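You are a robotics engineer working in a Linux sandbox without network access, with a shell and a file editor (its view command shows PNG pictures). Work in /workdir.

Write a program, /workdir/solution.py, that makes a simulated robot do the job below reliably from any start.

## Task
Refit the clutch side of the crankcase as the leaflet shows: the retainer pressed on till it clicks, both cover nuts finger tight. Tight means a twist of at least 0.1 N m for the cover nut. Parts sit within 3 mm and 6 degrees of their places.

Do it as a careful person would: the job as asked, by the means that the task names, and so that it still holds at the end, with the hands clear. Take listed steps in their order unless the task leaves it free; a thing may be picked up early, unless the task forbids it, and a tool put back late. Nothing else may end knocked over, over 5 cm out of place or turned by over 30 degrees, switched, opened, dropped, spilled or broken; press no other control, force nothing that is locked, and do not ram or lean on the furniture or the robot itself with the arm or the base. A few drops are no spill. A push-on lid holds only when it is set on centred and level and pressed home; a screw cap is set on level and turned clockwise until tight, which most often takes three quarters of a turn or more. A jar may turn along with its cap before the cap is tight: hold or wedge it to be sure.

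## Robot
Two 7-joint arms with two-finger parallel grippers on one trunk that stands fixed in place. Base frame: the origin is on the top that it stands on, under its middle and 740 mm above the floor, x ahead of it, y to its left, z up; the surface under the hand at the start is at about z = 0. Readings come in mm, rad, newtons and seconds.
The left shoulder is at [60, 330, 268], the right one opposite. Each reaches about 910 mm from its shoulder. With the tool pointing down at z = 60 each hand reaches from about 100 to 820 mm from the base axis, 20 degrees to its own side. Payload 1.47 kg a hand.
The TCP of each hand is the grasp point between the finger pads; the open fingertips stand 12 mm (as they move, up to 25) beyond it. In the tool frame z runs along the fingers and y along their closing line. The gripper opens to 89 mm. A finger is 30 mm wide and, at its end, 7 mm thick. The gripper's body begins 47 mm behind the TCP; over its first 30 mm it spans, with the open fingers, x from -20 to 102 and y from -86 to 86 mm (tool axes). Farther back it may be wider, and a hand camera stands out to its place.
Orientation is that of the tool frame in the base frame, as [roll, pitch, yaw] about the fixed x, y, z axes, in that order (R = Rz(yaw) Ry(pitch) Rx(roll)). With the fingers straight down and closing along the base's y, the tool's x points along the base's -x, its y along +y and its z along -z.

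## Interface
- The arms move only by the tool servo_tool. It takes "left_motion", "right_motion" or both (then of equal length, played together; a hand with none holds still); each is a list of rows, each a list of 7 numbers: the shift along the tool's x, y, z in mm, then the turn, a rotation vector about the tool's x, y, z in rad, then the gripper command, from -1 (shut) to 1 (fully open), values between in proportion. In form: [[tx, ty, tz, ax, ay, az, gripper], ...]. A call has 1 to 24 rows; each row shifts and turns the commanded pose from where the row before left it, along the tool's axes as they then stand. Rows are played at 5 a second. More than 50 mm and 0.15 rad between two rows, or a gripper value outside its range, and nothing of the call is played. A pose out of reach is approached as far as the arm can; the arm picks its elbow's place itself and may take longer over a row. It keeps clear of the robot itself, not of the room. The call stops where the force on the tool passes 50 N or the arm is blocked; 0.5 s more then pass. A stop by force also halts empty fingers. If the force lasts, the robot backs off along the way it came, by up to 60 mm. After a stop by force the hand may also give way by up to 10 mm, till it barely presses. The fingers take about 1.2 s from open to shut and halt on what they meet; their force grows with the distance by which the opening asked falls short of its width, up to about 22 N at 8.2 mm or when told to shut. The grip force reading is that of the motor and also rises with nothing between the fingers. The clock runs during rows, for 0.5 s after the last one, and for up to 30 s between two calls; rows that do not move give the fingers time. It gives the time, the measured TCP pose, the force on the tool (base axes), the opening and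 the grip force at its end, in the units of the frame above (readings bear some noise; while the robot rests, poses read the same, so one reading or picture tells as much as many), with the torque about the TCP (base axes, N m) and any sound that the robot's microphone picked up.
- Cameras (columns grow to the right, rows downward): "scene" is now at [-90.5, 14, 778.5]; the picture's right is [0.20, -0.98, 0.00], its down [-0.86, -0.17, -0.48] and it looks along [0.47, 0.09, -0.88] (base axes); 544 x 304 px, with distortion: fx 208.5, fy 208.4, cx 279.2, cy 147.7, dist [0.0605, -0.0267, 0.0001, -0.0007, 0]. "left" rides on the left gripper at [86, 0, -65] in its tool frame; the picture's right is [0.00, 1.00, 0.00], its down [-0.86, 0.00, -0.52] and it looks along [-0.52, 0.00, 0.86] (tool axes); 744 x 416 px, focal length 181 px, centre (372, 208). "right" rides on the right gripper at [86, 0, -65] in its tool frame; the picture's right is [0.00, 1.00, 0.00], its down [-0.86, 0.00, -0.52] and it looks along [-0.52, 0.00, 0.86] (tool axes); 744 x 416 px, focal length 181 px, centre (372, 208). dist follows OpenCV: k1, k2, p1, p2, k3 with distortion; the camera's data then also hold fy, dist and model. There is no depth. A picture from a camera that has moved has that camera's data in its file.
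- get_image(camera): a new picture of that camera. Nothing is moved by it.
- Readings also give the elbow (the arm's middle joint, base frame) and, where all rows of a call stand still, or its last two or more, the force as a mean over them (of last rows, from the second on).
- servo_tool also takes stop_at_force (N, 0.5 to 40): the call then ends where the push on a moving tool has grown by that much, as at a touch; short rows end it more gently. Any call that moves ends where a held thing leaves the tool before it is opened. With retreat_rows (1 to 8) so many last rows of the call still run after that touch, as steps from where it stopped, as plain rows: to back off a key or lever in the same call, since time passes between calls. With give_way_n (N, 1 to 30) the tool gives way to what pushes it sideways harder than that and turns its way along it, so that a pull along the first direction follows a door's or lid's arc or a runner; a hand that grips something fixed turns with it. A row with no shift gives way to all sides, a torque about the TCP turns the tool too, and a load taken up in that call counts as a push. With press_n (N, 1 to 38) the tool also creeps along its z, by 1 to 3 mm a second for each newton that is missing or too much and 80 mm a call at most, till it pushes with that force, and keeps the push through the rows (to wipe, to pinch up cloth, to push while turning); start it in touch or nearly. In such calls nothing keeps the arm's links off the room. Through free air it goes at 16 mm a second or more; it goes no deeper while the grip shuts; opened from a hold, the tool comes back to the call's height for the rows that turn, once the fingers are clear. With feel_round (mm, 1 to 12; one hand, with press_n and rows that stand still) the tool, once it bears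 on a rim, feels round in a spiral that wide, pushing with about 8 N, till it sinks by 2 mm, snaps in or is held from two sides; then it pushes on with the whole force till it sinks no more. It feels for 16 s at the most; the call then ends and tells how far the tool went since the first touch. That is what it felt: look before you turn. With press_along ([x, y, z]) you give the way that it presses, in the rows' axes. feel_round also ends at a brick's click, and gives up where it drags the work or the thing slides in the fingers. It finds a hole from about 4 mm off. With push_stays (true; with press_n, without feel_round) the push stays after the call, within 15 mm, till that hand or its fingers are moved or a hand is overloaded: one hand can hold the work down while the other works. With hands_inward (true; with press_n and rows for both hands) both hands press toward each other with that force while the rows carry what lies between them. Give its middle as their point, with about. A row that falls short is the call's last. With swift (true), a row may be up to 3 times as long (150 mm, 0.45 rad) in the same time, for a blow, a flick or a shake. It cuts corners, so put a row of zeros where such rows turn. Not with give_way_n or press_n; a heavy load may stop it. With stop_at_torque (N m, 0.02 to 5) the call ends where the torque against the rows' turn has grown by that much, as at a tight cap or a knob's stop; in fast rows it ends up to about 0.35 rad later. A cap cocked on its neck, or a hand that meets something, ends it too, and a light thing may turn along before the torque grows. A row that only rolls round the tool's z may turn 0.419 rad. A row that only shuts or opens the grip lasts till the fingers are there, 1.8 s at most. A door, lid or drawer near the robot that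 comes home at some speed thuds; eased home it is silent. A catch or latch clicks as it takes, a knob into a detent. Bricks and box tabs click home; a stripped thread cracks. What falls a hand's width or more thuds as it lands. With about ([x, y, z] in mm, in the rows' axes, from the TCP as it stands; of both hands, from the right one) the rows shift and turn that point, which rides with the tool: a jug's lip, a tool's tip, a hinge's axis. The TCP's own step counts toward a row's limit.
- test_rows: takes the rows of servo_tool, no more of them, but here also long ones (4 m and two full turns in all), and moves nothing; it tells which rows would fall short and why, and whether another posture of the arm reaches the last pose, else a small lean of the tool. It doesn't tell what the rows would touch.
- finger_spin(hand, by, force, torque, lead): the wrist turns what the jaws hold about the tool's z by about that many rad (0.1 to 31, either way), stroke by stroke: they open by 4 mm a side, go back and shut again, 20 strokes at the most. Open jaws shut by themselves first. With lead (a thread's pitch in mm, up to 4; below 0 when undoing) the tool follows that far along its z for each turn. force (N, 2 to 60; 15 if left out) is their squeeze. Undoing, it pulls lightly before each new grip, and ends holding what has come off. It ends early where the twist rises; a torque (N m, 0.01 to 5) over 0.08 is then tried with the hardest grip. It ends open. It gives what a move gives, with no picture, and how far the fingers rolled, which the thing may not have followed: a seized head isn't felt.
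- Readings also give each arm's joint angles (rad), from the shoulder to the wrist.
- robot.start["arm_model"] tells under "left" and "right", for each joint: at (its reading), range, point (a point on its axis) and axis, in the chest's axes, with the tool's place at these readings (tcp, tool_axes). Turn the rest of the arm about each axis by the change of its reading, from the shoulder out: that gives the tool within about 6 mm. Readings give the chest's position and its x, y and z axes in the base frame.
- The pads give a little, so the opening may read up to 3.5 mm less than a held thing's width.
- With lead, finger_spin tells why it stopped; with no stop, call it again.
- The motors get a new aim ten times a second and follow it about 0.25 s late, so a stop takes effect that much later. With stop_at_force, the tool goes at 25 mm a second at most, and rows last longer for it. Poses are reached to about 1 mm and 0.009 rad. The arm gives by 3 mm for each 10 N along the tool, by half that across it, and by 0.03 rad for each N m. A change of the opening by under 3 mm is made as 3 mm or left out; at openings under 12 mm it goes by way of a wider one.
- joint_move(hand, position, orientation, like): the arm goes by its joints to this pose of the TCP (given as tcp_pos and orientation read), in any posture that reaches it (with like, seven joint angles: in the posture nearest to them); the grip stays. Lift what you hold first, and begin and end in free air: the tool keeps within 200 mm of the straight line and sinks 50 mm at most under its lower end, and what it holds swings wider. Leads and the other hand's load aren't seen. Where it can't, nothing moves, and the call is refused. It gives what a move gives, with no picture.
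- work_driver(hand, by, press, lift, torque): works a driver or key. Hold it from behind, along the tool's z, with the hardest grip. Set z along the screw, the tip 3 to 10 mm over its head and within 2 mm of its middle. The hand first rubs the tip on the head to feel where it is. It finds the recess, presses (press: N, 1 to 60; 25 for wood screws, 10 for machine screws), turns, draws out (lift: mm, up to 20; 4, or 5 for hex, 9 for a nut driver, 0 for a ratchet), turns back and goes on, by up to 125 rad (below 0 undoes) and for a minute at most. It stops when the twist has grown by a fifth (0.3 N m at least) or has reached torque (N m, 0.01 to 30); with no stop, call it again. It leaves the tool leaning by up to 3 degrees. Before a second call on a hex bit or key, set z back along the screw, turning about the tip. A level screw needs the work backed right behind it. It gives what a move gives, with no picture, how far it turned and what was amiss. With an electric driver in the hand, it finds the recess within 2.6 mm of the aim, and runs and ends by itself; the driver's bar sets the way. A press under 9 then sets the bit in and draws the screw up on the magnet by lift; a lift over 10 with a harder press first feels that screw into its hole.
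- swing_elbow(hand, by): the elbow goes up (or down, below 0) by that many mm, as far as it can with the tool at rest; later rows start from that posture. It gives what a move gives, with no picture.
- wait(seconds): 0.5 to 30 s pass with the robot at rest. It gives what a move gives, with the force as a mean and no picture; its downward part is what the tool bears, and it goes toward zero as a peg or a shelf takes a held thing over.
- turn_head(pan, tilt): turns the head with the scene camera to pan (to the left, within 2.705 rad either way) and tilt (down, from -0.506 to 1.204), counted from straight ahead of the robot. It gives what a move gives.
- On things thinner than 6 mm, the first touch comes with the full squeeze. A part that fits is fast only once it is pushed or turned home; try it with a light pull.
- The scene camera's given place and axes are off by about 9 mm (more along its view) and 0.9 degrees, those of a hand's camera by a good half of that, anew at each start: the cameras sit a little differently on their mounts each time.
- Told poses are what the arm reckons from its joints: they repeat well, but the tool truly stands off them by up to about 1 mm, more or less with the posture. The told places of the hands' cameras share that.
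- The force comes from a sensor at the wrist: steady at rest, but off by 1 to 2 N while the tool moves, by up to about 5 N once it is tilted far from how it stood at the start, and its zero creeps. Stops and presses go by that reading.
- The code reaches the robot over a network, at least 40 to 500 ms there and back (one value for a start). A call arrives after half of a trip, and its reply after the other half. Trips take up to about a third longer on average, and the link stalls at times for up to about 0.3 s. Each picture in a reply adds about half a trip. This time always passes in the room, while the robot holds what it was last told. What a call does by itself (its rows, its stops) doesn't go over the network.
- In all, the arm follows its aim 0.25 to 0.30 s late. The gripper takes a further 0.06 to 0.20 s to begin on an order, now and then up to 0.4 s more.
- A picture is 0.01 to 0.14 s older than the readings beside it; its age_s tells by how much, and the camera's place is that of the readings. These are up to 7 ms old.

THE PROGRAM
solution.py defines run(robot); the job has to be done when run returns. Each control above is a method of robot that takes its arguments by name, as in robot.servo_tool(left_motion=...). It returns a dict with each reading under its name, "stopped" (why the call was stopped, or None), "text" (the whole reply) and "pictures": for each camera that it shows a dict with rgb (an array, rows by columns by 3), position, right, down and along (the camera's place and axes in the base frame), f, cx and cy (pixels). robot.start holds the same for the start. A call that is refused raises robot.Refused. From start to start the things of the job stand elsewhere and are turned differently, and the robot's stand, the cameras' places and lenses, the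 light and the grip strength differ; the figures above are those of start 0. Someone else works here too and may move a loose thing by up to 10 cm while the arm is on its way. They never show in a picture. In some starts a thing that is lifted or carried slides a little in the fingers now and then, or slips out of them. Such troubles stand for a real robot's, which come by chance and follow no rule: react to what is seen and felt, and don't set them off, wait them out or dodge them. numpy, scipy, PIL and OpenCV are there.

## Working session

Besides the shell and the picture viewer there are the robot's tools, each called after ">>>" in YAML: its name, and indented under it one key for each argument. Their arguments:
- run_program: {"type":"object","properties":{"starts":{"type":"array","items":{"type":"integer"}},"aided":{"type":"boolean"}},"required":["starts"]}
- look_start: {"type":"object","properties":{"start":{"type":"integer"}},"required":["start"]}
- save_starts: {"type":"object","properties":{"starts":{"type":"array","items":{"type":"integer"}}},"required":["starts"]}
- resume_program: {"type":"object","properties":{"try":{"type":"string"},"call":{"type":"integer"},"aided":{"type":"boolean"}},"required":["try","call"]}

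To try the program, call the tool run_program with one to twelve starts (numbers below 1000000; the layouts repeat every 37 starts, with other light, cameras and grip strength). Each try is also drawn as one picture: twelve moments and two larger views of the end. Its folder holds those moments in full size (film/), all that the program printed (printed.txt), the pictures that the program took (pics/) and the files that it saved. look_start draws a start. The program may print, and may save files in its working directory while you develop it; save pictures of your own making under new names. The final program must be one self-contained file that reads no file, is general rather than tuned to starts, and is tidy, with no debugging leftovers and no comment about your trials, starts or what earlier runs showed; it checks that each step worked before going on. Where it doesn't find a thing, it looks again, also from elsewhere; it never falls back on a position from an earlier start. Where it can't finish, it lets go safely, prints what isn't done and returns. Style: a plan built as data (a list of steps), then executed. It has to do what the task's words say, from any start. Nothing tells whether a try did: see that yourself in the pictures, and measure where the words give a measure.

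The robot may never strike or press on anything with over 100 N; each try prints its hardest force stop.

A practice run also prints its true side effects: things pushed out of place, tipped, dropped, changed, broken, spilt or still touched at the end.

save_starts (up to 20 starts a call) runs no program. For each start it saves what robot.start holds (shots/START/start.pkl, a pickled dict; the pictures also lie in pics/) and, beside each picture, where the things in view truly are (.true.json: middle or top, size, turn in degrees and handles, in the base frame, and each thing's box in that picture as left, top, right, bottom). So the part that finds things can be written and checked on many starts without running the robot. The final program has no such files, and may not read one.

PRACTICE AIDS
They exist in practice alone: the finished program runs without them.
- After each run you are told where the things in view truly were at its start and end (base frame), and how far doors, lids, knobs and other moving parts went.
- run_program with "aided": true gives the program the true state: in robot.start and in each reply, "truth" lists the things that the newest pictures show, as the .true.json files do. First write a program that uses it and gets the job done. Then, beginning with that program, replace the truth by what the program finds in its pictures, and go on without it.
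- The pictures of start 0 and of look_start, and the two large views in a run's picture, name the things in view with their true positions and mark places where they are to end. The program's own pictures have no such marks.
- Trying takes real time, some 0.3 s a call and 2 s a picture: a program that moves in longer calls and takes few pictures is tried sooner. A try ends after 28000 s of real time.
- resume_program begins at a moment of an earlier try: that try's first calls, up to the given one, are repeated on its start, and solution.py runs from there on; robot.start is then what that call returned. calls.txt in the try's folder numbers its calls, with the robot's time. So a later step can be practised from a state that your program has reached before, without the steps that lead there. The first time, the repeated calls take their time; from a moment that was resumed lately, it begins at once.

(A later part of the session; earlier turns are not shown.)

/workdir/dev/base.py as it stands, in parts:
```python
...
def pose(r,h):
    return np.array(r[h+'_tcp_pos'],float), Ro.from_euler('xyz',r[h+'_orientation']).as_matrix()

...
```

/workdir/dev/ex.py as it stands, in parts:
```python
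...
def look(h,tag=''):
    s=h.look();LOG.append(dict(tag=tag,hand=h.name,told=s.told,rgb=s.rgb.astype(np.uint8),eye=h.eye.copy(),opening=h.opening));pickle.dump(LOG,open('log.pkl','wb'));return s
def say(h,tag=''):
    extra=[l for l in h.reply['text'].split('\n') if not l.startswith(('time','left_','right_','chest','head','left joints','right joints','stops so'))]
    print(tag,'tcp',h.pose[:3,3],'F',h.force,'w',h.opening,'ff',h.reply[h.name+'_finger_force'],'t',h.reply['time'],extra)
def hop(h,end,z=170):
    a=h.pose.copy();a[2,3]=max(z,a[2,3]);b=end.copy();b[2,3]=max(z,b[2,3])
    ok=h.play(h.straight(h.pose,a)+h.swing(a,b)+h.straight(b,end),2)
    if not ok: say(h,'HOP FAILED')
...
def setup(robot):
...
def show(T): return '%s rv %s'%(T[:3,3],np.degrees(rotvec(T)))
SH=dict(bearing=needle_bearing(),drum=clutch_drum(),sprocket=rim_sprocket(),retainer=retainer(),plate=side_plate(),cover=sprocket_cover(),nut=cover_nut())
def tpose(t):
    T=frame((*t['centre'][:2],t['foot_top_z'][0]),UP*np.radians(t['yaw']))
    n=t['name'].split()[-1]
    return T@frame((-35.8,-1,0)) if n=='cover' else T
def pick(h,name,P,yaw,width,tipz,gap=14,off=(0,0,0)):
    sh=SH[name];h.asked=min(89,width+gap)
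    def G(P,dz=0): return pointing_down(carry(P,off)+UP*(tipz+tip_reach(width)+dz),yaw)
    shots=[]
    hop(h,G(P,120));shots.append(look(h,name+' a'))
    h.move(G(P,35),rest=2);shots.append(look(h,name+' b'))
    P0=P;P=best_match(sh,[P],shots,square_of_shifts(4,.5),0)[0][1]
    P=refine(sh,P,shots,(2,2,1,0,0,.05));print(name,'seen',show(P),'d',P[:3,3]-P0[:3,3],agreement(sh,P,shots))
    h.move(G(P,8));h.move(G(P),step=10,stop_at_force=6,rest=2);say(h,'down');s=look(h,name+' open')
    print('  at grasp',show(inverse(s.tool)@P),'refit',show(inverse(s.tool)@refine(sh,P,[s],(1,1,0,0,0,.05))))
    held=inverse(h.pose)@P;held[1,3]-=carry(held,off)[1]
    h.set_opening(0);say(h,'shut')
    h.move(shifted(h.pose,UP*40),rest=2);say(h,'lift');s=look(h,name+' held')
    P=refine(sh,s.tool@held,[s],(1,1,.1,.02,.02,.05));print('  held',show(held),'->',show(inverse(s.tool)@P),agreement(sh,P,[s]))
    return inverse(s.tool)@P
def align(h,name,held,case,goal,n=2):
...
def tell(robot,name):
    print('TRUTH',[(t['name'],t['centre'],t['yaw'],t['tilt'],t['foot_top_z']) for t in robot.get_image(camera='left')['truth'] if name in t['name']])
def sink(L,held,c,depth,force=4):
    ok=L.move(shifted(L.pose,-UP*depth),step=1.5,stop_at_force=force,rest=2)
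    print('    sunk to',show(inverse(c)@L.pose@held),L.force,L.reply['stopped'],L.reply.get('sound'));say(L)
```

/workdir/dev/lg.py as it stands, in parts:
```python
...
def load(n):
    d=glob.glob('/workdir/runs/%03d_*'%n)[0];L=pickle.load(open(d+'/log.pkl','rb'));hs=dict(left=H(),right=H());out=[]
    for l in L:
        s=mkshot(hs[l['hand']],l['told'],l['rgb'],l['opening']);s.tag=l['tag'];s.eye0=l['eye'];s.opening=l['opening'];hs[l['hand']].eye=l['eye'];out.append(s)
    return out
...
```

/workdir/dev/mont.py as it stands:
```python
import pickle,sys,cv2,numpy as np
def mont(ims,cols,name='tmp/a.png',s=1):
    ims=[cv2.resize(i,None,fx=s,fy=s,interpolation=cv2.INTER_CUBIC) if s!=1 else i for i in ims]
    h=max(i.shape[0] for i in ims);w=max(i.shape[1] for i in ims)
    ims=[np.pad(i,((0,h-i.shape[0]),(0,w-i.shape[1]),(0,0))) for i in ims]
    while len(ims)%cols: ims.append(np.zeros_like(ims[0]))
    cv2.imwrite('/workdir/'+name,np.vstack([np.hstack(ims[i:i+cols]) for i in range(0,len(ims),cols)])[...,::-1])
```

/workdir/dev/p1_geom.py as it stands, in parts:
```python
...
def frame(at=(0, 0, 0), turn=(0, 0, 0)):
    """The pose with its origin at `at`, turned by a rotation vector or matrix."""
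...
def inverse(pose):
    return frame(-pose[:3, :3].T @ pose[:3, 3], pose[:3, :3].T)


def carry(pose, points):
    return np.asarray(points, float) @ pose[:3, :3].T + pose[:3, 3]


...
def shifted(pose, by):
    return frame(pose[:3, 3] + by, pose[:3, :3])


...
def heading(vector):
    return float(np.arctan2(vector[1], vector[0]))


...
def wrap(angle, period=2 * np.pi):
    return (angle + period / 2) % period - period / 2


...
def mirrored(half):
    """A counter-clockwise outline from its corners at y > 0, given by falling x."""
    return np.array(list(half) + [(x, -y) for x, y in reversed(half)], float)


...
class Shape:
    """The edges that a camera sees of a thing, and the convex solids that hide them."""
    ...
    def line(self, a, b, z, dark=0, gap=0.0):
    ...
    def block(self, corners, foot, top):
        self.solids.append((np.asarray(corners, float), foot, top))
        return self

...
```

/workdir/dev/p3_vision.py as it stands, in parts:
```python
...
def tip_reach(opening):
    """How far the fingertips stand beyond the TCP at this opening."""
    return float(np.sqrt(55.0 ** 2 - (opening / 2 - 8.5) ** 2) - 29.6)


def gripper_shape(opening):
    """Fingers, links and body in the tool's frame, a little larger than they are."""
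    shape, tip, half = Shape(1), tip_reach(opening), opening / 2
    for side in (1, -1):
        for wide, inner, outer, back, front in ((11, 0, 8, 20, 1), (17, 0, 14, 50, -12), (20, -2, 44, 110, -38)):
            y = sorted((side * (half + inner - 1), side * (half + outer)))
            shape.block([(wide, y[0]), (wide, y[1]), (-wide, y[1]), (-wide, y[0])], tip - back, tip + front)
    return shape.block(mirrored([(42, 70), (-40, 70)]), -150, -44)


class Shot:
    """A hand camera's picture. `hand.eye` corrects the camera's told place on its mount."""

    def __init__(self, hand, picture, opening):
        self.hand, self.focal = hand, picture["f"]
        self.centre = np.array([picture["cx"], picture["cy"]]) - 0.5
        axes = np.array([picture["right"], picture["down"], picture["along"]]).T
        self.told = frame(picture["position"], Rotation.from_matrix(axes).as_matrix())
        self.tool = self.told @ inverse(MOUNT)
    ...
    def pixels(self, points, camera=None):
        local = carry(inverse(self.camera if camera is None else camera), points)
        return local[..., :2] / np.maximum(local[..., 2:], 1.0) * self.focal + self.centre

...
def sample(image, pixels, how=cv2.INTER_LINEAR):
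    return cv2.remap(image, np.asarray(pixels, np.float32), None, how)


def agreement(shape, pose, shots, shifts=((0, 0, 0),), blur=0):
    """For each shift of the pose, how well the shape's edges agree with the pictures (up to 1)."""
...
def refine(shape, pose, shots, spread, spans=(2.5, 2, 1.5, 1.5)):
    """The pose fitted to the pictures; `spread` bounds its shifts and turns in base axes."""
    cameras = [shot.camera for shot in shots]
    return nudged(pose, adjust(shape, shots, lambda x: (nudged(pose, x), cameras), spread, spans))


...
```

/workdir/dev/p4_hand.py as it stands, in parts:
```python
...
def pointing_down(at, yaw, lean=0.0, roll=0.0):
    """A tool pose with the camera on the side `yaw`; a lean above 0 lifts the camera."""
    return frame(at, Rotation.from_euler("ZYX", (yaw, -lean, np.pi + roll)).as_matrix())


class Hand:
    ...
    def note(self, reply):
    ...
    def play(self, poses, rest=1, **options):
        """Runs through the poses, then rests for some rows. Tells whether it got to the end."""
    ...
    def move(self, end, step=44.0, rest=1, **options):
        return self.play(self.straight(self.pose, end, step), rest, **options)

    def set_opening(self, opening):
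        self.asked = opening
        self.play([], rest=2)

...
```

View /workdir/tmp/a.png

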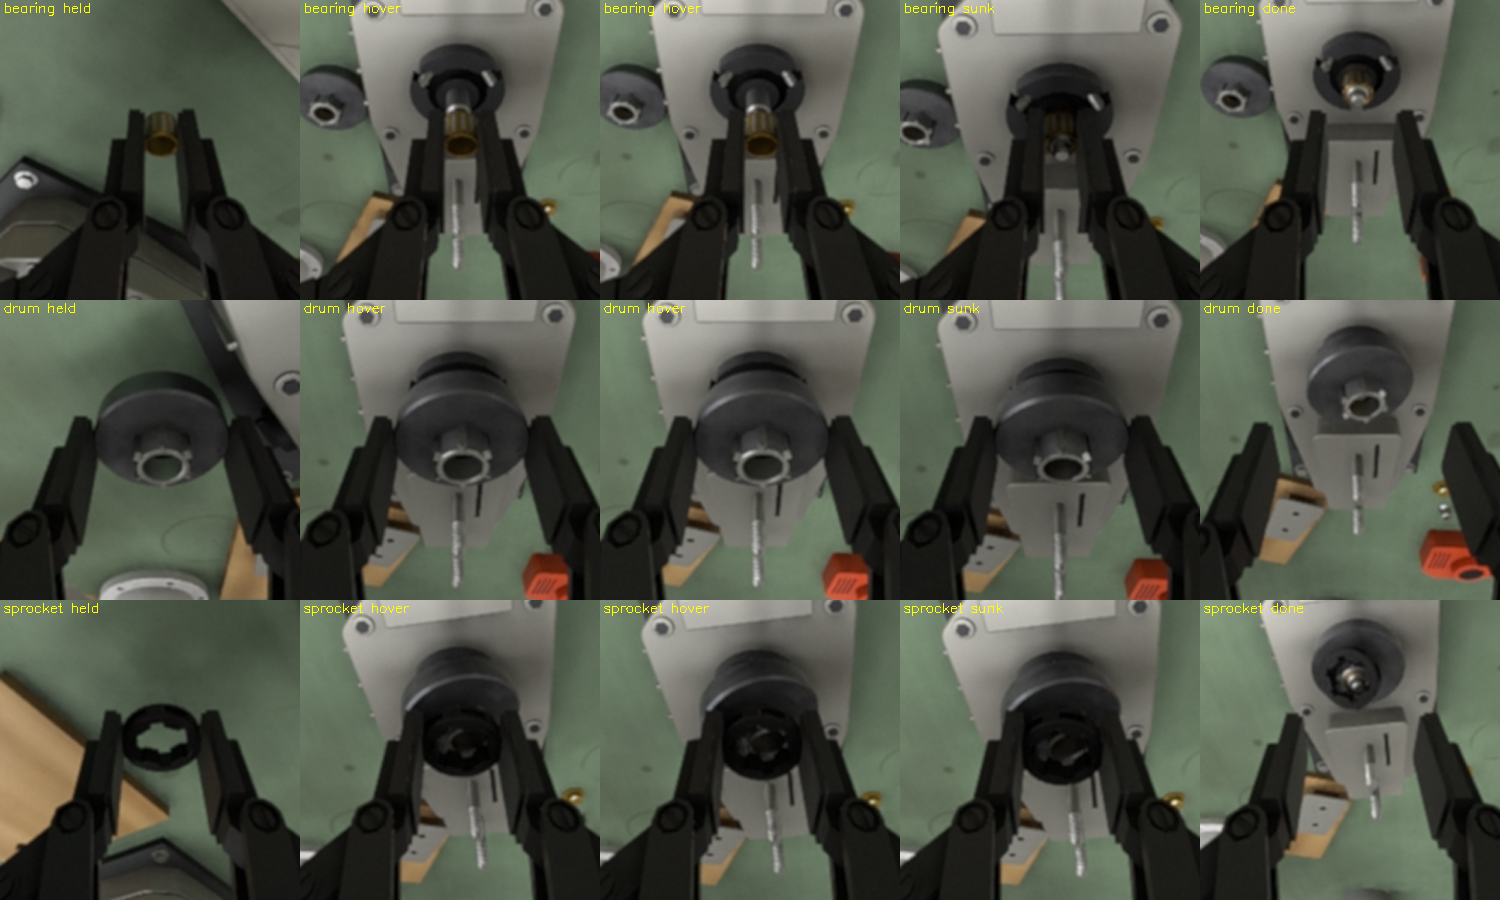

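```bash
cd /workdir/dev; python - <<'E'
from lg import *
S=load(9);h=S[0].hand;h.eye=frame((1.98,-1.74,-9.73),np.radians((0.31,-0.12,-0.05)))
ims=[]
for s in [S[3],S[4],S[5],S[7]]:
  for x in (15,):
    ys=np.arange(-100,100,.33);zs=np.arange(-80,40,.33)
    P=np.dstack([np.full((len(zs),len(ys)),x),*np.meshgrid(ys,zs)])
    im=sample(s.rgb,s.pixels(carry(s.tool,P)),cv2.INTER_CUBIC);im=((im.clip(0,255)/255)**.55*255).astype(np.uint8)
    for y in range(-100,100,10): cv2.line(im,(int((y+100)/.33),0),(int((y+100)/.33),999),(255,255,0) if y%50==0 else (90,90,160),1)
    for z in range(-80,40,10): cv2.line(im,(0,int((z+80)/.33)),(999,int((z+80)/.33)),(255,255,0) if z%50==0 else (90,90,160),1)
    cv2.putText(im,'w %.1f'%s.opening,(3,12),0,.45,(255,255,0));ims.append(im)
mont(ims,2)
E
```

```text
(no output)
```

View /workdir/tmp/a.png

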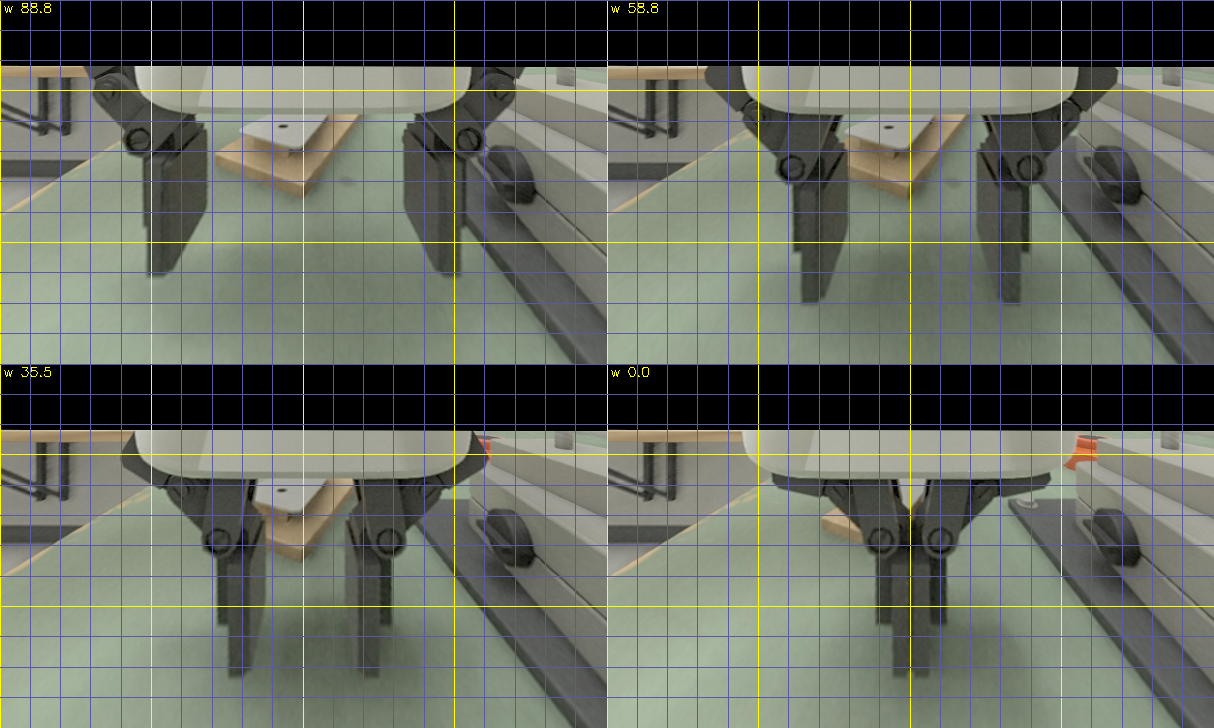

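```bash
cd /workdir; python - <<'E'
p='dev/p3_vision.py';s=open(p).read()
i=s.index('def gripper_shape');j=s.index('class Shot')
s=s[:i]+'''def gripper_shape(opening):
    """Fingers, links and body in the tool's frame, as far as the camera sees them."""
    shape, tip, half = Shape(1), tip_reach(opening), opening / 2
    for side in (1, -1):
        for wide, outer, back, front in ((15, 7, 17, 0), (15, 12, 38, 17), (16, 20, 50, 38), (16, 36, 80, 50)):
            y = sorted((side * (half - 0.5), side * (half + outer)))
            shape.block([(wide, y[0]), (wide, y[1]), (-wide, y[1]), (-wide, y[0])], tip - back, tip - front + 0.5)
    return shape.block(mirrored([(20, 60), (-20, 60)]), -150, -44)


'''+s[j:]
open(p,'w').write(s)
p='dev/ex.py';s=open(p).read()
s=s.replace("print('    sunk to',show(inverse(c)@L.pose@held),L.force,L.reply['stopped'],L.reply.get('sound'));say(L)","print('    sunk to',show(inverse(c)@L.pose@held),L.force,bool(L.reply['stopped']));return (inverse(c)@L.pose@held)[2,3]")
s=s.replace("def pick(h,name,P,yaw,width,tipz,gap=14,off=(0,0,0)):","def pick(h,name,P,yaw,width,tipz,gap=14,off=(0,0,0),hoverz=35):")
open(p,'w').write(s)
E
cat > solution.py <<'E'
import sys; sys.path.insert(0,'/workdir/dev')
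from ex import *
def run(robot):
    L,R,case=setup(robot)
    TT=robot.start['truth']+robot.get_image(camera='left')['truth']
    T={t['name'].split()[-1]:tpose(t) for t in TT}
    cy=heading(case[:,0])
    drum_yaw=0
    for name,w,tipz,z0,seat in [('bearing',16,6,87,66.3),('drum',60,4,76,55.3),('sprocket',36,1.5,84,69.1),('retainer',15,2,88,80)]:
        P=T[name];az=heading(P[:3,3]-L.shoulder)
        if name=='drum': az=cy-np.pi/2
        held=pick(L,name,P,az,w,tipz)
        G=pointing_down((0,0,0),cy+np.pi);goal=inverse(case)@G@held;yaw=heading(goal[:,0])
        if name=='sprocket': yaw+=wrap(drum_yaw-yaw,np.pi/3)
        goal=frame((0,0,z0),UP*yaw)
        hop(L,case@goal@inverse(held));held,c=align(L,name,held,case,goal,1)
        z=sink(L,held,c,z0-seat+2);look(L,name+' sunk')
        if z>seat+2 and name!='retainer':
            L.play([],rest=3,press_n=8,feel_round=3);say(L,'feel');print(show(inverse(c)@L.pose@held));look(L,name+' felt')
        if name=='retainer':
            for f in (6,12,20,30):
                L.play([],rest=5,press_n=f);say(L,'press %d'%f);print(show(inverse(c)@L.pose@held))
            look(L,'pressed')
        P=L.pose@held
        L.set_opening(w+14);L.move(shifted(L.pose,UP*35),rest=2);s=look(L,name+' done')
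        P=refine(SH[name],P,[s],(1,1,1,.01,.01,.05));print('  placed',show(inverse(case)@P),agreement(SH[name],P,[s]))
        if name=='drum': drum_yaw=heading((inverse(case)@P)[:,0])
        tell(robot,name)
    pickle.dump((L.eye,case,T),open('/workdir/tmp/state.pkl','wb'))
E
```

```text
(no output)
```

>>> run_program:
  starts: [16]
  aided: true

```text
start 16: the program ran to its end; ended at 162 s after 93 calls; force stops 0; side effects: none; picture: runs/011_start16/film.png
truly, at the start (base frame, mm): needle bearing middle [644.0, 302.0, 7.0], turned -69.0 degrees; clutch drum middle [359.0, 427.0, 13.0], turned 20.0 degrees; rim sprocket middle [749.0, 442.0, 4.0], turned -101.0 degrees; steel side plate middle [234.0, 270.0, 23.0], turned -161.0 degrees; sprocket cover middle [344.0, -13.0, 18.0], turned -49.0 degrees; push-on retainer middle [387.0, 161.0, 5.0], turned -5.0 degrees; cover nut middle [457.0, 107.0, 6.0], turned 87.0 degrees; cover nut middle [362.0, 120.0, 6.0], turned -90.0 degrees; square parts board middle [624.0, 528.0, 8.0], turned -135.0 degrees; narrow parts board middle [193.0, 256.0, 11.0], turned -161.0 degrees; clutch leaflet middle [733.0, 175.0, 133.0], turned -136.0 degrees
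truly, at the end (base frame, mm): needle bearing middle [518.0, 308.0, 7.0], turned -29.0 degrees; clutch drum middle [465.0, 389.0, 68.0], turned -67.0 degrees; rim sprocket middle [464.0, 389.0, 73.0], turned -66.0 degrees; steel side plate middle [234.0, 270.0, 23.0], turned -161.0 degrees; sprocket cover middle [344.0, -13.0, 18.0], turned -49.0 degrees; push-on retainer middle [465.0, 390.0, 86.0], turned 68.0 degrees; cover nut middle [457.0, 107.0, 6.0], turned 87.0 degrees; square parts board middle [624.0, 528.0, 8.0], turned -135.0 degrees; narrow parts board middle [193.0, 256.0, 11.0], turned -161.0 degrees; clutch leaflet middle [733.0, 175.0, 133.0], turned -136.0 degrees
.2  0.5 -0.1] w 50.0 ff 0.1 t 104.6 []
  at grasp [ 0.77 -0.46 26.11] rv [-103.01 -147.49   -0.2 ] refit [ 0.47 -0.59 26.11] rv [-102.99 -147.51   -0.2 ]
shut tcp [747.74 441.28  24.61] F [0.  0.2 0.1] w 35.2 ff 27.5 t 106.8 []
lift tcp [747.84 441.58  64.31] F [ 0.   0.4 -0.3] w 35.2 ff 28.2 t 108.2 []
  held [ 0.77  0.   26.11] rv [-103.01 -147.49   -0.2 ] -> [ 0.71  0.33 26.12] rv [-102.27 -147.46   -0.89] [0.42]
  hover: part in case [ 0.31  0.41 84.41] rv [ 0.22  0.03 64.82] case d [0.19 0.13 0.17] [0.32] [0.38]
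    sunk to [-0.35  0.09 78.7 ] rv [-0.36 -0.14 65.22] [ 0.   0.2 -0.3] True
feel tcp [462.46 388.26  93.84] F [-0.2  1.2  0.7] w 34.8 ff 28.0 t 124.9 ['the left tool went since the first touch: [-2.5, -2.2, 0.1]', 'stopped in row 3 (left hand): it sank and bears again, or is held from two sides; the commanded pose is now the measured one']
[ 2.03  0.6  67.57] rv [ 0.55  0.76 64.7 ]
  placed [ 2.47  0.09 66.97] rv [ 0.67  0.82 66.84] [0.63]
TRUTH [('rim sprocket', [464.0, 389.0, 73.0], -66.0, 0, [69.0, 78.0]), ('sprocket cover', [344.0, -13.0, 18.0], -49.0, 0, [0.0, 35.0])]
retainer seen [387.72 160.96   0.26] rv [ 0.    0.   -5.18] d [ 0.72 -0.04  0.26] [0.66]
down tcp [387.48 160.79  27.69] F [ 0.3  0.5 -0.2] w 29.2 ff 0.0 t 137.7 []
  at grasp [ 0.23 -0.3  27.18] rv [176.4  -35.02  -0.42] refit [ 0.35 -0.16 27.18] rv [176.44 -34.82  -0.42]
shut tcp [387.39 160.6   27.44] F [0.2 0.3 0. ] w 16.8 ff 27.7 t 140.0 []
lift tcp [387.69 160.1   67.04] F [ 0.2  0.6 -0.3] w 16.8 ff 28.0 t 141.4 []
  held [ 0.23  0.   27.18] rv [176.4  -35.02  -0.42] -> [ 0.55 -0.11 27.19] rv [176.37 -35.04  -0.22] [0.46]
  hover: part in case [-0.09 -0.57 87.54] rv [   0.18   -0.15 -157.58] case d [0.15 0.15 0.14] [0.5] [0.39]
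    sunk to [-0.81 -0.47 82.64] rv [   0.13   -0.25 -157.63] [0.6 0.6 0.7] True
press 6 tcp [465.25 390.82 109.54] F [-0.6  0.5  5.7] w 16.8 ff 27.6 t 152.2 []
[-1.48 -0.27 82.21] rv [  -0.08   -0.04 -157.63]
press 12 tcp [465.15 391.02 108.54] F [-4.4 -0.1 12.3] w 16.8 ff 28.0 t 154.0 ['heard: snap']
[-1.55 -0.48 81.21] rv [  -0.08   -0.04 -157.46]
press 20 tcp [465.35 390.92 107.64] F [-8.5  1.2 19.4] w 16.8 ff 27.9 t 155.8 []
[-1.67 -0.27 80.31] rv [  -0.24   -0.01 -157.23]
press 30 tcp [465.35 390.92 107.54] F [-14.1   0.5  30.4] w 16.8 ff 28.2 t 157.6 []
[-1.62 -0.27 80.21] rv [  -0.08   -0.04 -157.23]
  placed [-1.52 -0.44 81.69] rv [  -0.02   -0.04 -157.26] [0.49]
TRUTH [('push-on retainer', [465.0, 390.0, 86.0], 68.0, 0, [81.0, 91.0])]
```

```bash
cd /workdir; cut -c1-330 runs/011_start16/printed.txt | sed -n 13,36p
```

```text
feel tcp [466.83 389.68 110.75] F [-0.4  4.5  8. ] w 0.0 ff 22.6 t 63.1 ['the left tool went since the first touch: [2.0, -0.9, 0.0]']
[-0.93  3.02 79.73] rv [  0.42  -0.05 113.87]
  placed [-2.3   3.39 78.95] rv [  0.3   -0.11 114.03] [-0.02]
TRUTH [('needle bearing', [518.0, 308.0, 7.0], -29.0, 90, [-3.0, 18.0])]
drum seen [358.18 426.47  -0.65] rv [ 0.    0.   19.76] d [-0.82 -0.53 -0.65] [0.59]
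down tcp [358.52 426.58  24.67] F [0.1 0.3 0.2] w 74.0 ff 0.1 t 77.0 []
  at grasp [ 0.75 -0.46 25.22] rv [ -96.43 -151.98    0.11] refit [ 0.6  -0.39 25.22] rv [ -96.49 -151.94    0.11]
shut tcp [359.04 426.4   24.77] F [0.  0.2 0.5] w 59.6 ff 27.4 t 79.2 []
lift tcp [358.84 425.8   63.77] F [ 0.2  0.3 -1. ] w 59.6 ff 27.4 t 80.6 []
  held [ 0.75  0.   25.22] rv [ -96.43 -151.98    0.11] -> [ 0.85 -0.16 25.23] rv [ -96.22 -151.77    0.21] [0.64]
  hover: part in case [-0.04  0.15 75.48] rv [ 0.05  0.62 64.72] case d [0.11 0.28 0.23] [0.5] [0.36]
    sunk to [-0.32  0.34 54.57] rv [-0.24 -0.02 64.71] [0.4 0.4 0.4] False
  placed [-0.07  0.09 53.96] rv [ 0.02 -0.08 64.93] [0.53]
TRUTH [('clutch drum', [466.0, 390.0, 68.0], -70.0, 0, [55.0, 80.0])]
sprocket seen [748.33 441.59  -1.7 ] rv [  -0.     -0.   -100.89] d [-0.67 -0.41 -1.7 ] [0.53]
down tcp [747.75 441.32  24.37] F [ 0.2  0.5 -0.1] w 50.0 ff 0.1 t 104.6 []
  at grasp [ 0.77 -0.46 26.11] rv [-103.01 -147.49   -0.2 ] refit [ 0.47 -0.59 26.11] rv [-102.99 -147.51   -0.2 ]
shut tcp [747.74 441.28  24.61] F [0.  0.2 0.1] w 35.2 ff 27.5 t 106.8 []
lift tcp [747.84 441.58  64.31] F [ 0.   0.4 -0.3] w 35.2 ff 28.2 t 108.2 []
  held [ 0.77  0.   26.11] rv [-103.01 -147.49   -0.2 ] -> [ 0.71  0.33 26.12] rv [-102.27 -147.46   -0.89] [0.42]
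  hover: part in case [ 0.31  0.41 84.41] rv [ 0.22  0.03 64.82] case d [0.19 0.13 0.17] [0.32] [0.38]
    sunk to [-0.35  0.09 78.7 ] rv [-0.36 -0.14 65.22] [ 0.   0.2 -0.3] True
feel tcp [462.46 388.26  93.84] F [-0.2  1.2  0.7] w 34.8 ff 28.0 t 124.9 ['the left tool went since the first touch: [-2.5, -2.2, 0.1]', 'stopped in row 3 (left hand): it sank and bears again, or is held from two sides; the commanded pose is now the measured one']
[ 2.03  0.6  67.57] rv [ 0.55  0.76 64.7 ]
```

```bash
cd /workdir; cut -c1-330 runs/011_start16/printed.txt | sed -n 3,13p;  cd dev; python - <<'E'
from lg import *
S=load(11)
ims=[]
for s in S[3:]:
    if s.tag.split()[0] in('bearing','sprocket','retainer','pressed') and s.tag.split()[-1] in ('held','hover','sunk','done','felt','pressed'):
        im=s.rgb.astype(np.uint8)[170:370,272:472].copy();im=cv2.resize(im,None,fx=1.5,fy=1.5,interpolation=cv2.INTER_CUBIC);cv2.putText(im,s.tag,(3,12),0,.45,(255,255,0));ims.append(im)
mont(ims,5)
E
```

```text
case [464.49 390.02   0.  ] -135.03061596165364 eye [-5.26 -7.58 -4.43] [2.1  2.41 4.64] [array([0.64]), array([0.63]), array([0.65])]
bearing seen [644.17 302.13  -0.48] rv [  0.    0.  -68.9] d [ 0.17  0.13 -0.48] [0.59]
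down tcp [644.02 302.33  30.66] F [0.1 0.3 0.1] w 29.6 ff 0.1 t 34.2 []
  at grasp [-0.02  0.07 30.89] rv [150.86  98.18  -0.02] refit [ 0.22  0.07 30.89] rv [150.85  98.2   -0.02]
shut tcp [644.19 302.3   30.41] F [0.1 0.2 0.2] w 14.8 ff 28.5 t 36.5 []
lift tcp [644.19 302.3   71.11] F [ 0.1  0.4 -0.2] w 14.8 ff 28.1 t 37.9 []
  held [-0.02  0.   30.89] rv [150.86  98.18  -0.02] -> [-0.31 -0.13 30.88] rv [150.68  98.04   0.45] [0.42]
HOP FAILED tcp [471.21 387.82 168.69] F [0.1 0.6 0.2] w 0.0 ff 22.5 t 41.0 ['stopped in row 10 (left hand): the held thing left the tool; the commanded pose is now the measured one']
  hover: part in case [ -2.95   7.51 138.64] rv [  0.33  -0.36 112.29] case d [0.21 0.41 0.12] [0.] [0.48]
    sunk to [ 0.    0.28 80.24] rv [  0.07  -0.27 113.81] [-0.2  0.5  0.6] True
feel tcp [466.83 389.68 110.75] F [-0.4  4.5  8. ] w 0.0 ff 22.6 t 63.1 ['the left tool went since the first touch: [2.0, -0.9, 0.0]']
```

```bash
cd /workdir; tail -2 runs/011_start16/calls.txt; cat > solution.py <<'E'
import sys; sys.path.insert(0,'/workdir/dev')
from ex import *
def run(robot):
    L=Hand(robot,'left');L.note(robot.wait(seconds=.5));L.asked=30
    L.eye,case,T=pickle.load(open('/workdir/tmp/state.pkl','rb'));look(L)
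    cy=heading(case[:,0])
    nuts=[frame((457,107,0),UP*np.radians(87)),frame((362,120,0),UP*np.radians(-90))]
    for name,w,tipz,z0,seat,x,P in [('plate',48,-2,106,68.4,90,T['plate']),('cover',50,24,106,70.4,0,T['cover']),('nut',13,3,106,95,70,nuts[0]),('nut',13,3,106,95,110,nuts[1])]:
        az=heading(P[:3,3]-L.shoulder);py=heading(P[:,0])
        if name=='plate': az=py+np.pi
        if name=='cover': az=az+wrap(py+np.pi/2-az,np.pi)
        if name=='nut': az=az+wrap(py+np.pi/2-az,np.pi/3)
        held=pick(L,name,P,az,w,tipz)
        G=pointing_down((0,0,0),cy+np.pi);goal=inverse(case)@G@held;yaw=heading(goal[:,0])
        if name!='nut': yaw=0
        goal=frame((x,0,z0),UP*yaw)
        hop(L,case@goal@inverse(held));held,c=align(L,name,held,case,goal,1)
        z=sink(L,held,c,z0-seat+2);look(L,name+' sunk')
        if z>seat+4 and name!='nut':
            L.play([],rest=3,press_n=8,feel_round=3);say(L,'feel');print(show(inverse(c)@L.pose@held));look(L,name+' felt')
        if name=='nut':
            for i in range(3):
                L.reply=L.note(robot.finger_spin(hand='left',by=31,force=20,torque=0.2,lead=1.25));say(L,'spin');print(show(inverse(c)@L.pose@held),L.reply['left_torque'],L.joints);look(L,'spun');tell(robot,name)
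                if L.reply['stopped']: break
        P=L.pose@held
        L.set_opening(w+14);L.move(shifted(L.pose,UP*45),rest=2);s=look(L,name+' done')
        P=refine(SH[name],P,[s],(1,1,1,.01,.01,.05));print('  placed',show(inverse(case)@P),agreement(SH[name],P,[s]))
        tell(robot,name)
E
```

```text
92 161.6 s get_image
93 162.1 s get_image
```

>>> resume_program:
  try: "011_start16"
  call: 93
  aided: true

```text
start 16: the program ran to its end; ended at 599 s after 100 calls; force stops 0; side effects: none; picture: runs/012_start16/film.png
truly, at the start (base frame, mm): needle bearing middle [644.0, 302.0, 7.0], turned -69.0 degrees; clutch drum middle [359.0, 427.0, 13.0], turned 20.0 degrees; rim sprocket middle [749.0, 442.0, 4.0], turned -101.0 degrees; steel side plate middle [234.0, 270.0, 23.0], turned -161.0 degrees; sprocket cover middle [344.0, -13.0, 18.0], turned -49.0 degrees; push-on retainer middle [387.0, 161.0, 5.0], turned -5.0 degrees; cover nut middle [457.0, 107.0, 6.0], turned 87.0 degrees; cover nut middle [362.0, 120.0, 6.0], turned -90.0 degrees; square parts board middle [624.0, 528.0, 8.0], turned -135.0 degrees; narrow parts board middle [193.0, 256.0, 11.0], turned -161.0 degrees; clutch leaflet middle [733.0, 175.0, 133.0], turned -136.0 degrees
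truly, at the end (base frame, mm): needle bearing middle [518.0, 308.0, 7.0], turned -29.0 degrees; steel side plate middle [400.0, 326.0, 71.0], turned -136.0 degrees; sprocket cover middle [440.0, 364.0, 89.0], turned -135.0 degrees; cover nut middle [416.0, 341.0, 101.0], turned 118.0 degrees; cover nut middle [387.0, 313.0, 101.0], turned -4.0 degrees; narrow parts board middle [193.0, 256.0, 11.0], turned -161.0 degrees; square parts board middle [624.0, 528.0, 8.0], turned -135.0 degrees; clutch leaflet middle [733.0, 175.0, 133.0], turned -136.0 degrees
0.29 96.73] rv [ -0.34   0.25 129.12] [-0.03, 0.05, 0.0] [ 0.57 -0.26 -0.6   2.58 -0.23  0.79 -1.52]
TRUTH [('cover nut', [416.0, 341.0, 101.0], 118.0, 0, [95.0, 107.0]), ('cover nut', [362.0, 120.0, 6.0], -90.0, 0, [0.0, 12.0])]
  placed [71.17  1.09 95.69] rv [ -0.36   0.43 129.2 ] [0.6]
TRUTH [('cover nut', [416.0, 341.0, 101.0], 118.0, 0, [95.0, 107.0]), ('cover nut', [362.0, 120.0, 6.0], -90.0, 0, [0.0, 12.0])]
nut seen [361.52 119.33  -0.2 ] rv [  0.     0.   -89.76] d [-0.48 -0.67 -0.2 ] [0.58]
down tcp [360.93 119.82  27.65] F [ 0.4  0.4 -0.1] w 26.4 ff 0.0 t 432.4 []
  at grasp [ 0.18 -0.02 27.99] rv [-173.74  -46.74   -0.58] refit [ 0.37 -0.2  28.  ] rv [-173.75  -46.68   -0.58]
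shut tcp [361.5  119.56  27.99] F [ 0.4  0.3 -0.1] w 12.8 ff 27.8 t 434.6 []
lift tcp [361.5  118.96  67.99] F [ 0.3  0.2 -0.4] w 12.8 ff 27.9 t 436.0 []
  held [ 0.18  0.   27.99] rv [-173.74  -46.74   -0.58] -> [ 0.33 -0.37 28.  ] rv [-173.73  -46.5     0.33] [0.6]
  hover: part in case [109.59   0.72 107.18] rv [  0.21   0.37 149.88] case d [-0.01 -0.08 -0.01] [0.3] [0.16]
    sunk to [110.16  -0.12 102.48] rv [ -0.07  -0.15 149.87] [0.3 0.7 0.1] True
spin tcp [386.34 312.54 127.33] F [-0.2  0.4 -0.2] w 21.2 ff 0.1 t 508.4 ['fingers rolled: 20.071', 'strokes: 7']
[110.32  -0.72  99.34] rv [   0.25   -0.76 -100.12] [-0.06, -0.04, -0.01] [ 1.04 -0.57 -1.    2.65 -0.6   0.93 -3.06]
TRUTH [('cover nut', [416.0, 341.0, 101.0], 118.0, 0, [95.0, 107.0]), ('cover nut', [387.0, 313.0, 104.0], -55.0, 0, [98.0, 110.0])]
spin tcp [385.53 312.96 123.49] F [ 0.2  0.4 -0.3] w 21.2 ff 0.1 t 569.6 ['fingers rolled: 15.708', 'strokes: 6']
[110.01  -1.72  95.51] rv [  -0.98   -0.09 -100.64] [-0.06, 0.04, -0.01] [ 1.03 -0.56 -0.98  2.66 -0.61  0.9  -3.06]
TRUTH [('cover nut', [416.0, 341.0, 101.0], 118.0, 0, [95.0, 107.0]), ('cover nut', [387.0, 313.0, 101.0], 124.0, 0, [95.0, 107.0])]
spin tcp [386.11 311.9  122.56] F [ 0.2  0.4 -0.2] w 21.2 ff 0.0 t 593.7 ['fingers rolled: 1.885', 'strokes: 3', 'stopped: the twist at the wrist rose to the torque asked for']
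[110.39  -0.4   94.57] rv [-0.54  0.63  8.75] [-0.08, 0.03, -0.01] [ 0.58 -0.36 -0.53  2.68 -0.28  0.8  -1.4 ]
TRUTH [('cover nut', [416.0, 341.0, 101.0], 118.0, 0, [95.0, 107.0]), ('cover nut', [387.0, 313.0, 101.0], -4.0, 0, [95.0, 107.0])]
  placed [110.94   0.71  94.81] rv [-0.52  0.57  8.8 ] [0.63]
TRUTH [('cover nut', [416.0, 341.0, 101.0], 118.0, 0, [95.0, 107.0]), ('cover nut', [387.0, 313.0, 101.0], -4.0, 0, [95.0, 107.0])]
```

```bash
cd /workdir; cut -c1-260 runs/012_start16/printed.txt | head -40;  cd dev; python - <<'E'
from lg import *
S=load(12)
ims=[]
for s in S[1:]:
    if s.tag.split()[-1] in ('held','hover','sunk','done','felt','pressed','open'):
        im=s.rgb.astype(np.uint8)[110:390,232:512].copy();cv2.putText(im,s.tag,(3,12),0,.45,(255,255,0));ims.append(im)
mont(ims,5)
E
```

```text
plate seen [235.37 270.94  22.01] rv [  -0.     -0.   -160.54] d [1.37 0.94 0.01] [0.85]
down tcp [235.57 270.64  42.94] F [ 0.   0.4 -0.1] w 62.0 ff 0.0 t 172.9 []
  at grasp [ 0.28 -0.43 21.14] rv [  -0.72 -179.96   -0.01] refit [ 0.84 -0.41 21.14] rv [  -0.76 -179.96   -0.01]
shut tcp [235.46 270.45  43.35] F [0.1 0.7 0.1] w 50.8 ff 27.5 t 175.0 []
lift tcp [235.56 270.65  82.85] F [ 0.2  0.6 -0.8] w 50.8 ff 27.4 t 176.4 []
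  held [ 0.28  0.   21.14] rv [  -0.72 -179.96   -0.01] -> [ 0.19 -0.2  21.17] rv [  -0.29 -179.62   -0.64] [0.72]
  hover: part in case [ 90.06  -0.44 106.43] rv [ 0.09 -0.18  0.35] case d [-0.04  0.37 -0.05] [0.55] [0.46]
    sunk to [89.75  0.5  72.33] rv [ 0.33  0.27 -0.26] [0.1 0.7 0.1] True
  placed [88.47  0.97 71.63] rv [0.39 0.3  0.04] [0.38]
TRUTH [('steel side plate', [401.0, 325.0, 71.0], -135.0, 0, [70.0, 72.0])]
cover seen [318.57  12.87   0.13] rv [  0.     0.   -49.39] d [-1.19 -0.49  0.13] [0.76]
down tcp [318.43  13.    47.23] F [ 0.3  0.6 -0.3] w 64.8 ff 0.1 t 204.0 []
  at grasp [ 0.12  0.01 47.  ] rv [ 127.8  -126.58    0.01] refit [ 0.39  0.18 47.  ] rv [ 127.75 -126.63    0.01]
shut tcp [318.87  12.95  47.33] F [0.1 0.7 0. ] w 50.8 ff 27.5 t 206.2 []
lift tcp [319.17  12.95  87.33] F [ 0.3  0.6 -1.8] w 50.8 ff 27.3 t 207.6 []
  held [ 0.12  0.   47.  ] rv [ 127.8  -126.58    0.01] -> [ 0.61 -0.28 47.05] rv [ 127.43 -126.68   -0.35] [0.71]
  hover: part in case [  0.9   -0.96 104.31] rv [ 0.36  0.1  -0.27] case d [-0.08  0.19  0.19] [0.15] [0.41]
    sunk to [-0.64  0.3  79.21] rv [ 0.06 -0.02  0.1 ] [-0.4  0.6  0.1] True
feel tcp [464.27 390.61 126.28] F [ 2.7 -2.   5.4] w 48.8 ff 27.6 t 243.0 ['the left tool went since the first touch: [-1.0, 0.2, -0.1]']
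[ 0.92 -0.97 79.05] rv [-0.45 -0.83 -0.3 ]
  placed [ 1.88 -2.39 77.38] rv [ 0.1  -1.23 -0.4 ] [0.37]
TRUTH [('sprocket cover', [440.0, 364.0, 89.0], -135.0, 0, [72.0, 107.0]), ('cover nut', [457.0, 107.0, 6.0], 87.0, 0, [0.0, 12.0]), ('cover nut', [362.0, 120.0, 6.0], -90.0, 0, [0.0, 12.0])]
nut seen [457.85 107.21  -0.19] rv [ 0.    0.   87.15] d [ 0.85  0.21 -0.19] [0.56]
down tcp [457.89 107.6   28.47] F [ 0.3  0.5 -0.3] w 27.2 ff 0.0 t 259.1 []
  at grasp [ 0.2   0.36 28.88] rv [ 127.29 -127.15   -0.44] refit [-0.02  0.14 28.88] rv [ 127.33 -127.11   -0.44]
shut tcp [457.8  107.64  28.69] F [ 0.1  0.6 -0.2] w 12.8 ff 27.8 t 261.1 []
lift tcp [457.7  107.24  68.29] F [ 0.3  0.5 -0.3] w 12.8 ff 28.2 t 262.5 []
  held [ 0.2   0.   28.88] rv [ 127.29 -127.15   -0.44] -> [-0.2  -0.06 28.88] rv [ 127.31 -126.8    -0.83] [0.4]
  hover: part in case [ 69.54   0.   106.  ] rv [  0.33   0.03 -90.45] case d [-0.94 -0.56 -0.06] [0.34] [0.13]
    sunk to [ 68.56   0.27 102.09] rv [ -0.36   0.43 -89.99] [0.6 0.8 0.2] True
spin tcp [414.7  340.99 129.74] F [ 0.4  0.4 -0.4] w 21.2 ff 0.1 t 333.8 ['fingers rolled: 20.071', 'strokes: 7']
[ 68.7   -0.48 100.92] rv [-1.61 -0.06 19.21] [-0.05, 0.07, -0.01] [ 1.22 -0.62 -1.21  2.54 -0.71  1.   -3.06]
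TRUTH [('cover nut', [416.0, 341.0, 104.0], 65.0, 0, [98.0, 110.0]), ('cover nut', [362.0, 120.0, 6.0], -90.0, 0, [0.0, 12.0])]
spin tcp [415.48 340.05 125.96] F [ 0.3  0.5 -0.1] w 20.4 ff 0.1 t 395.0 ['fingers rolled: 15.533', 'strokes: 6']
[68.64  0.46 97.14] rv [-2.    0.35 29.52] [-0.07, 0.04, -0.01] [ 1.02 -0.4  -1.03  2.56 -0.48  0.87 -3.06]
TRUTH [('cover nut', [416.0, 341.0, 101.0], -105.0, 0, [95.0, 107.0]), ('cover nut', [362.0, 120.0, 6.0], -90.0, 0, [0.0, 12.0])]
spin tcp [415.14 340.66 125.54] F [ 0.4  0.3 -0.3] w 20.4 ff 0.0 t 419.6 ['fingers rolled: 2.304', 'strokes: 3', 'stopped: the twist at the wrist rose to the torque asked for']
[68.4  -0.29 96.73] rv [ -0.34   0.25 129.12] [-0.03, 0.05, 0.0] [ 0.57 -0.26 -0.6   2.58 -0.23  0.79 -1.52]
TRUTH [('cover nut', [416.0, 341.0, 101.0], 118.0, 0, [95.0, 107.0]), ('cover nut', [362.0, 120.0, 6.0], -90.0, 0, [0.0, 12.0])]
  placed [71.17  1.09 95.69] rv [ -0.36   0.43 129.2 ] [0.6]
```

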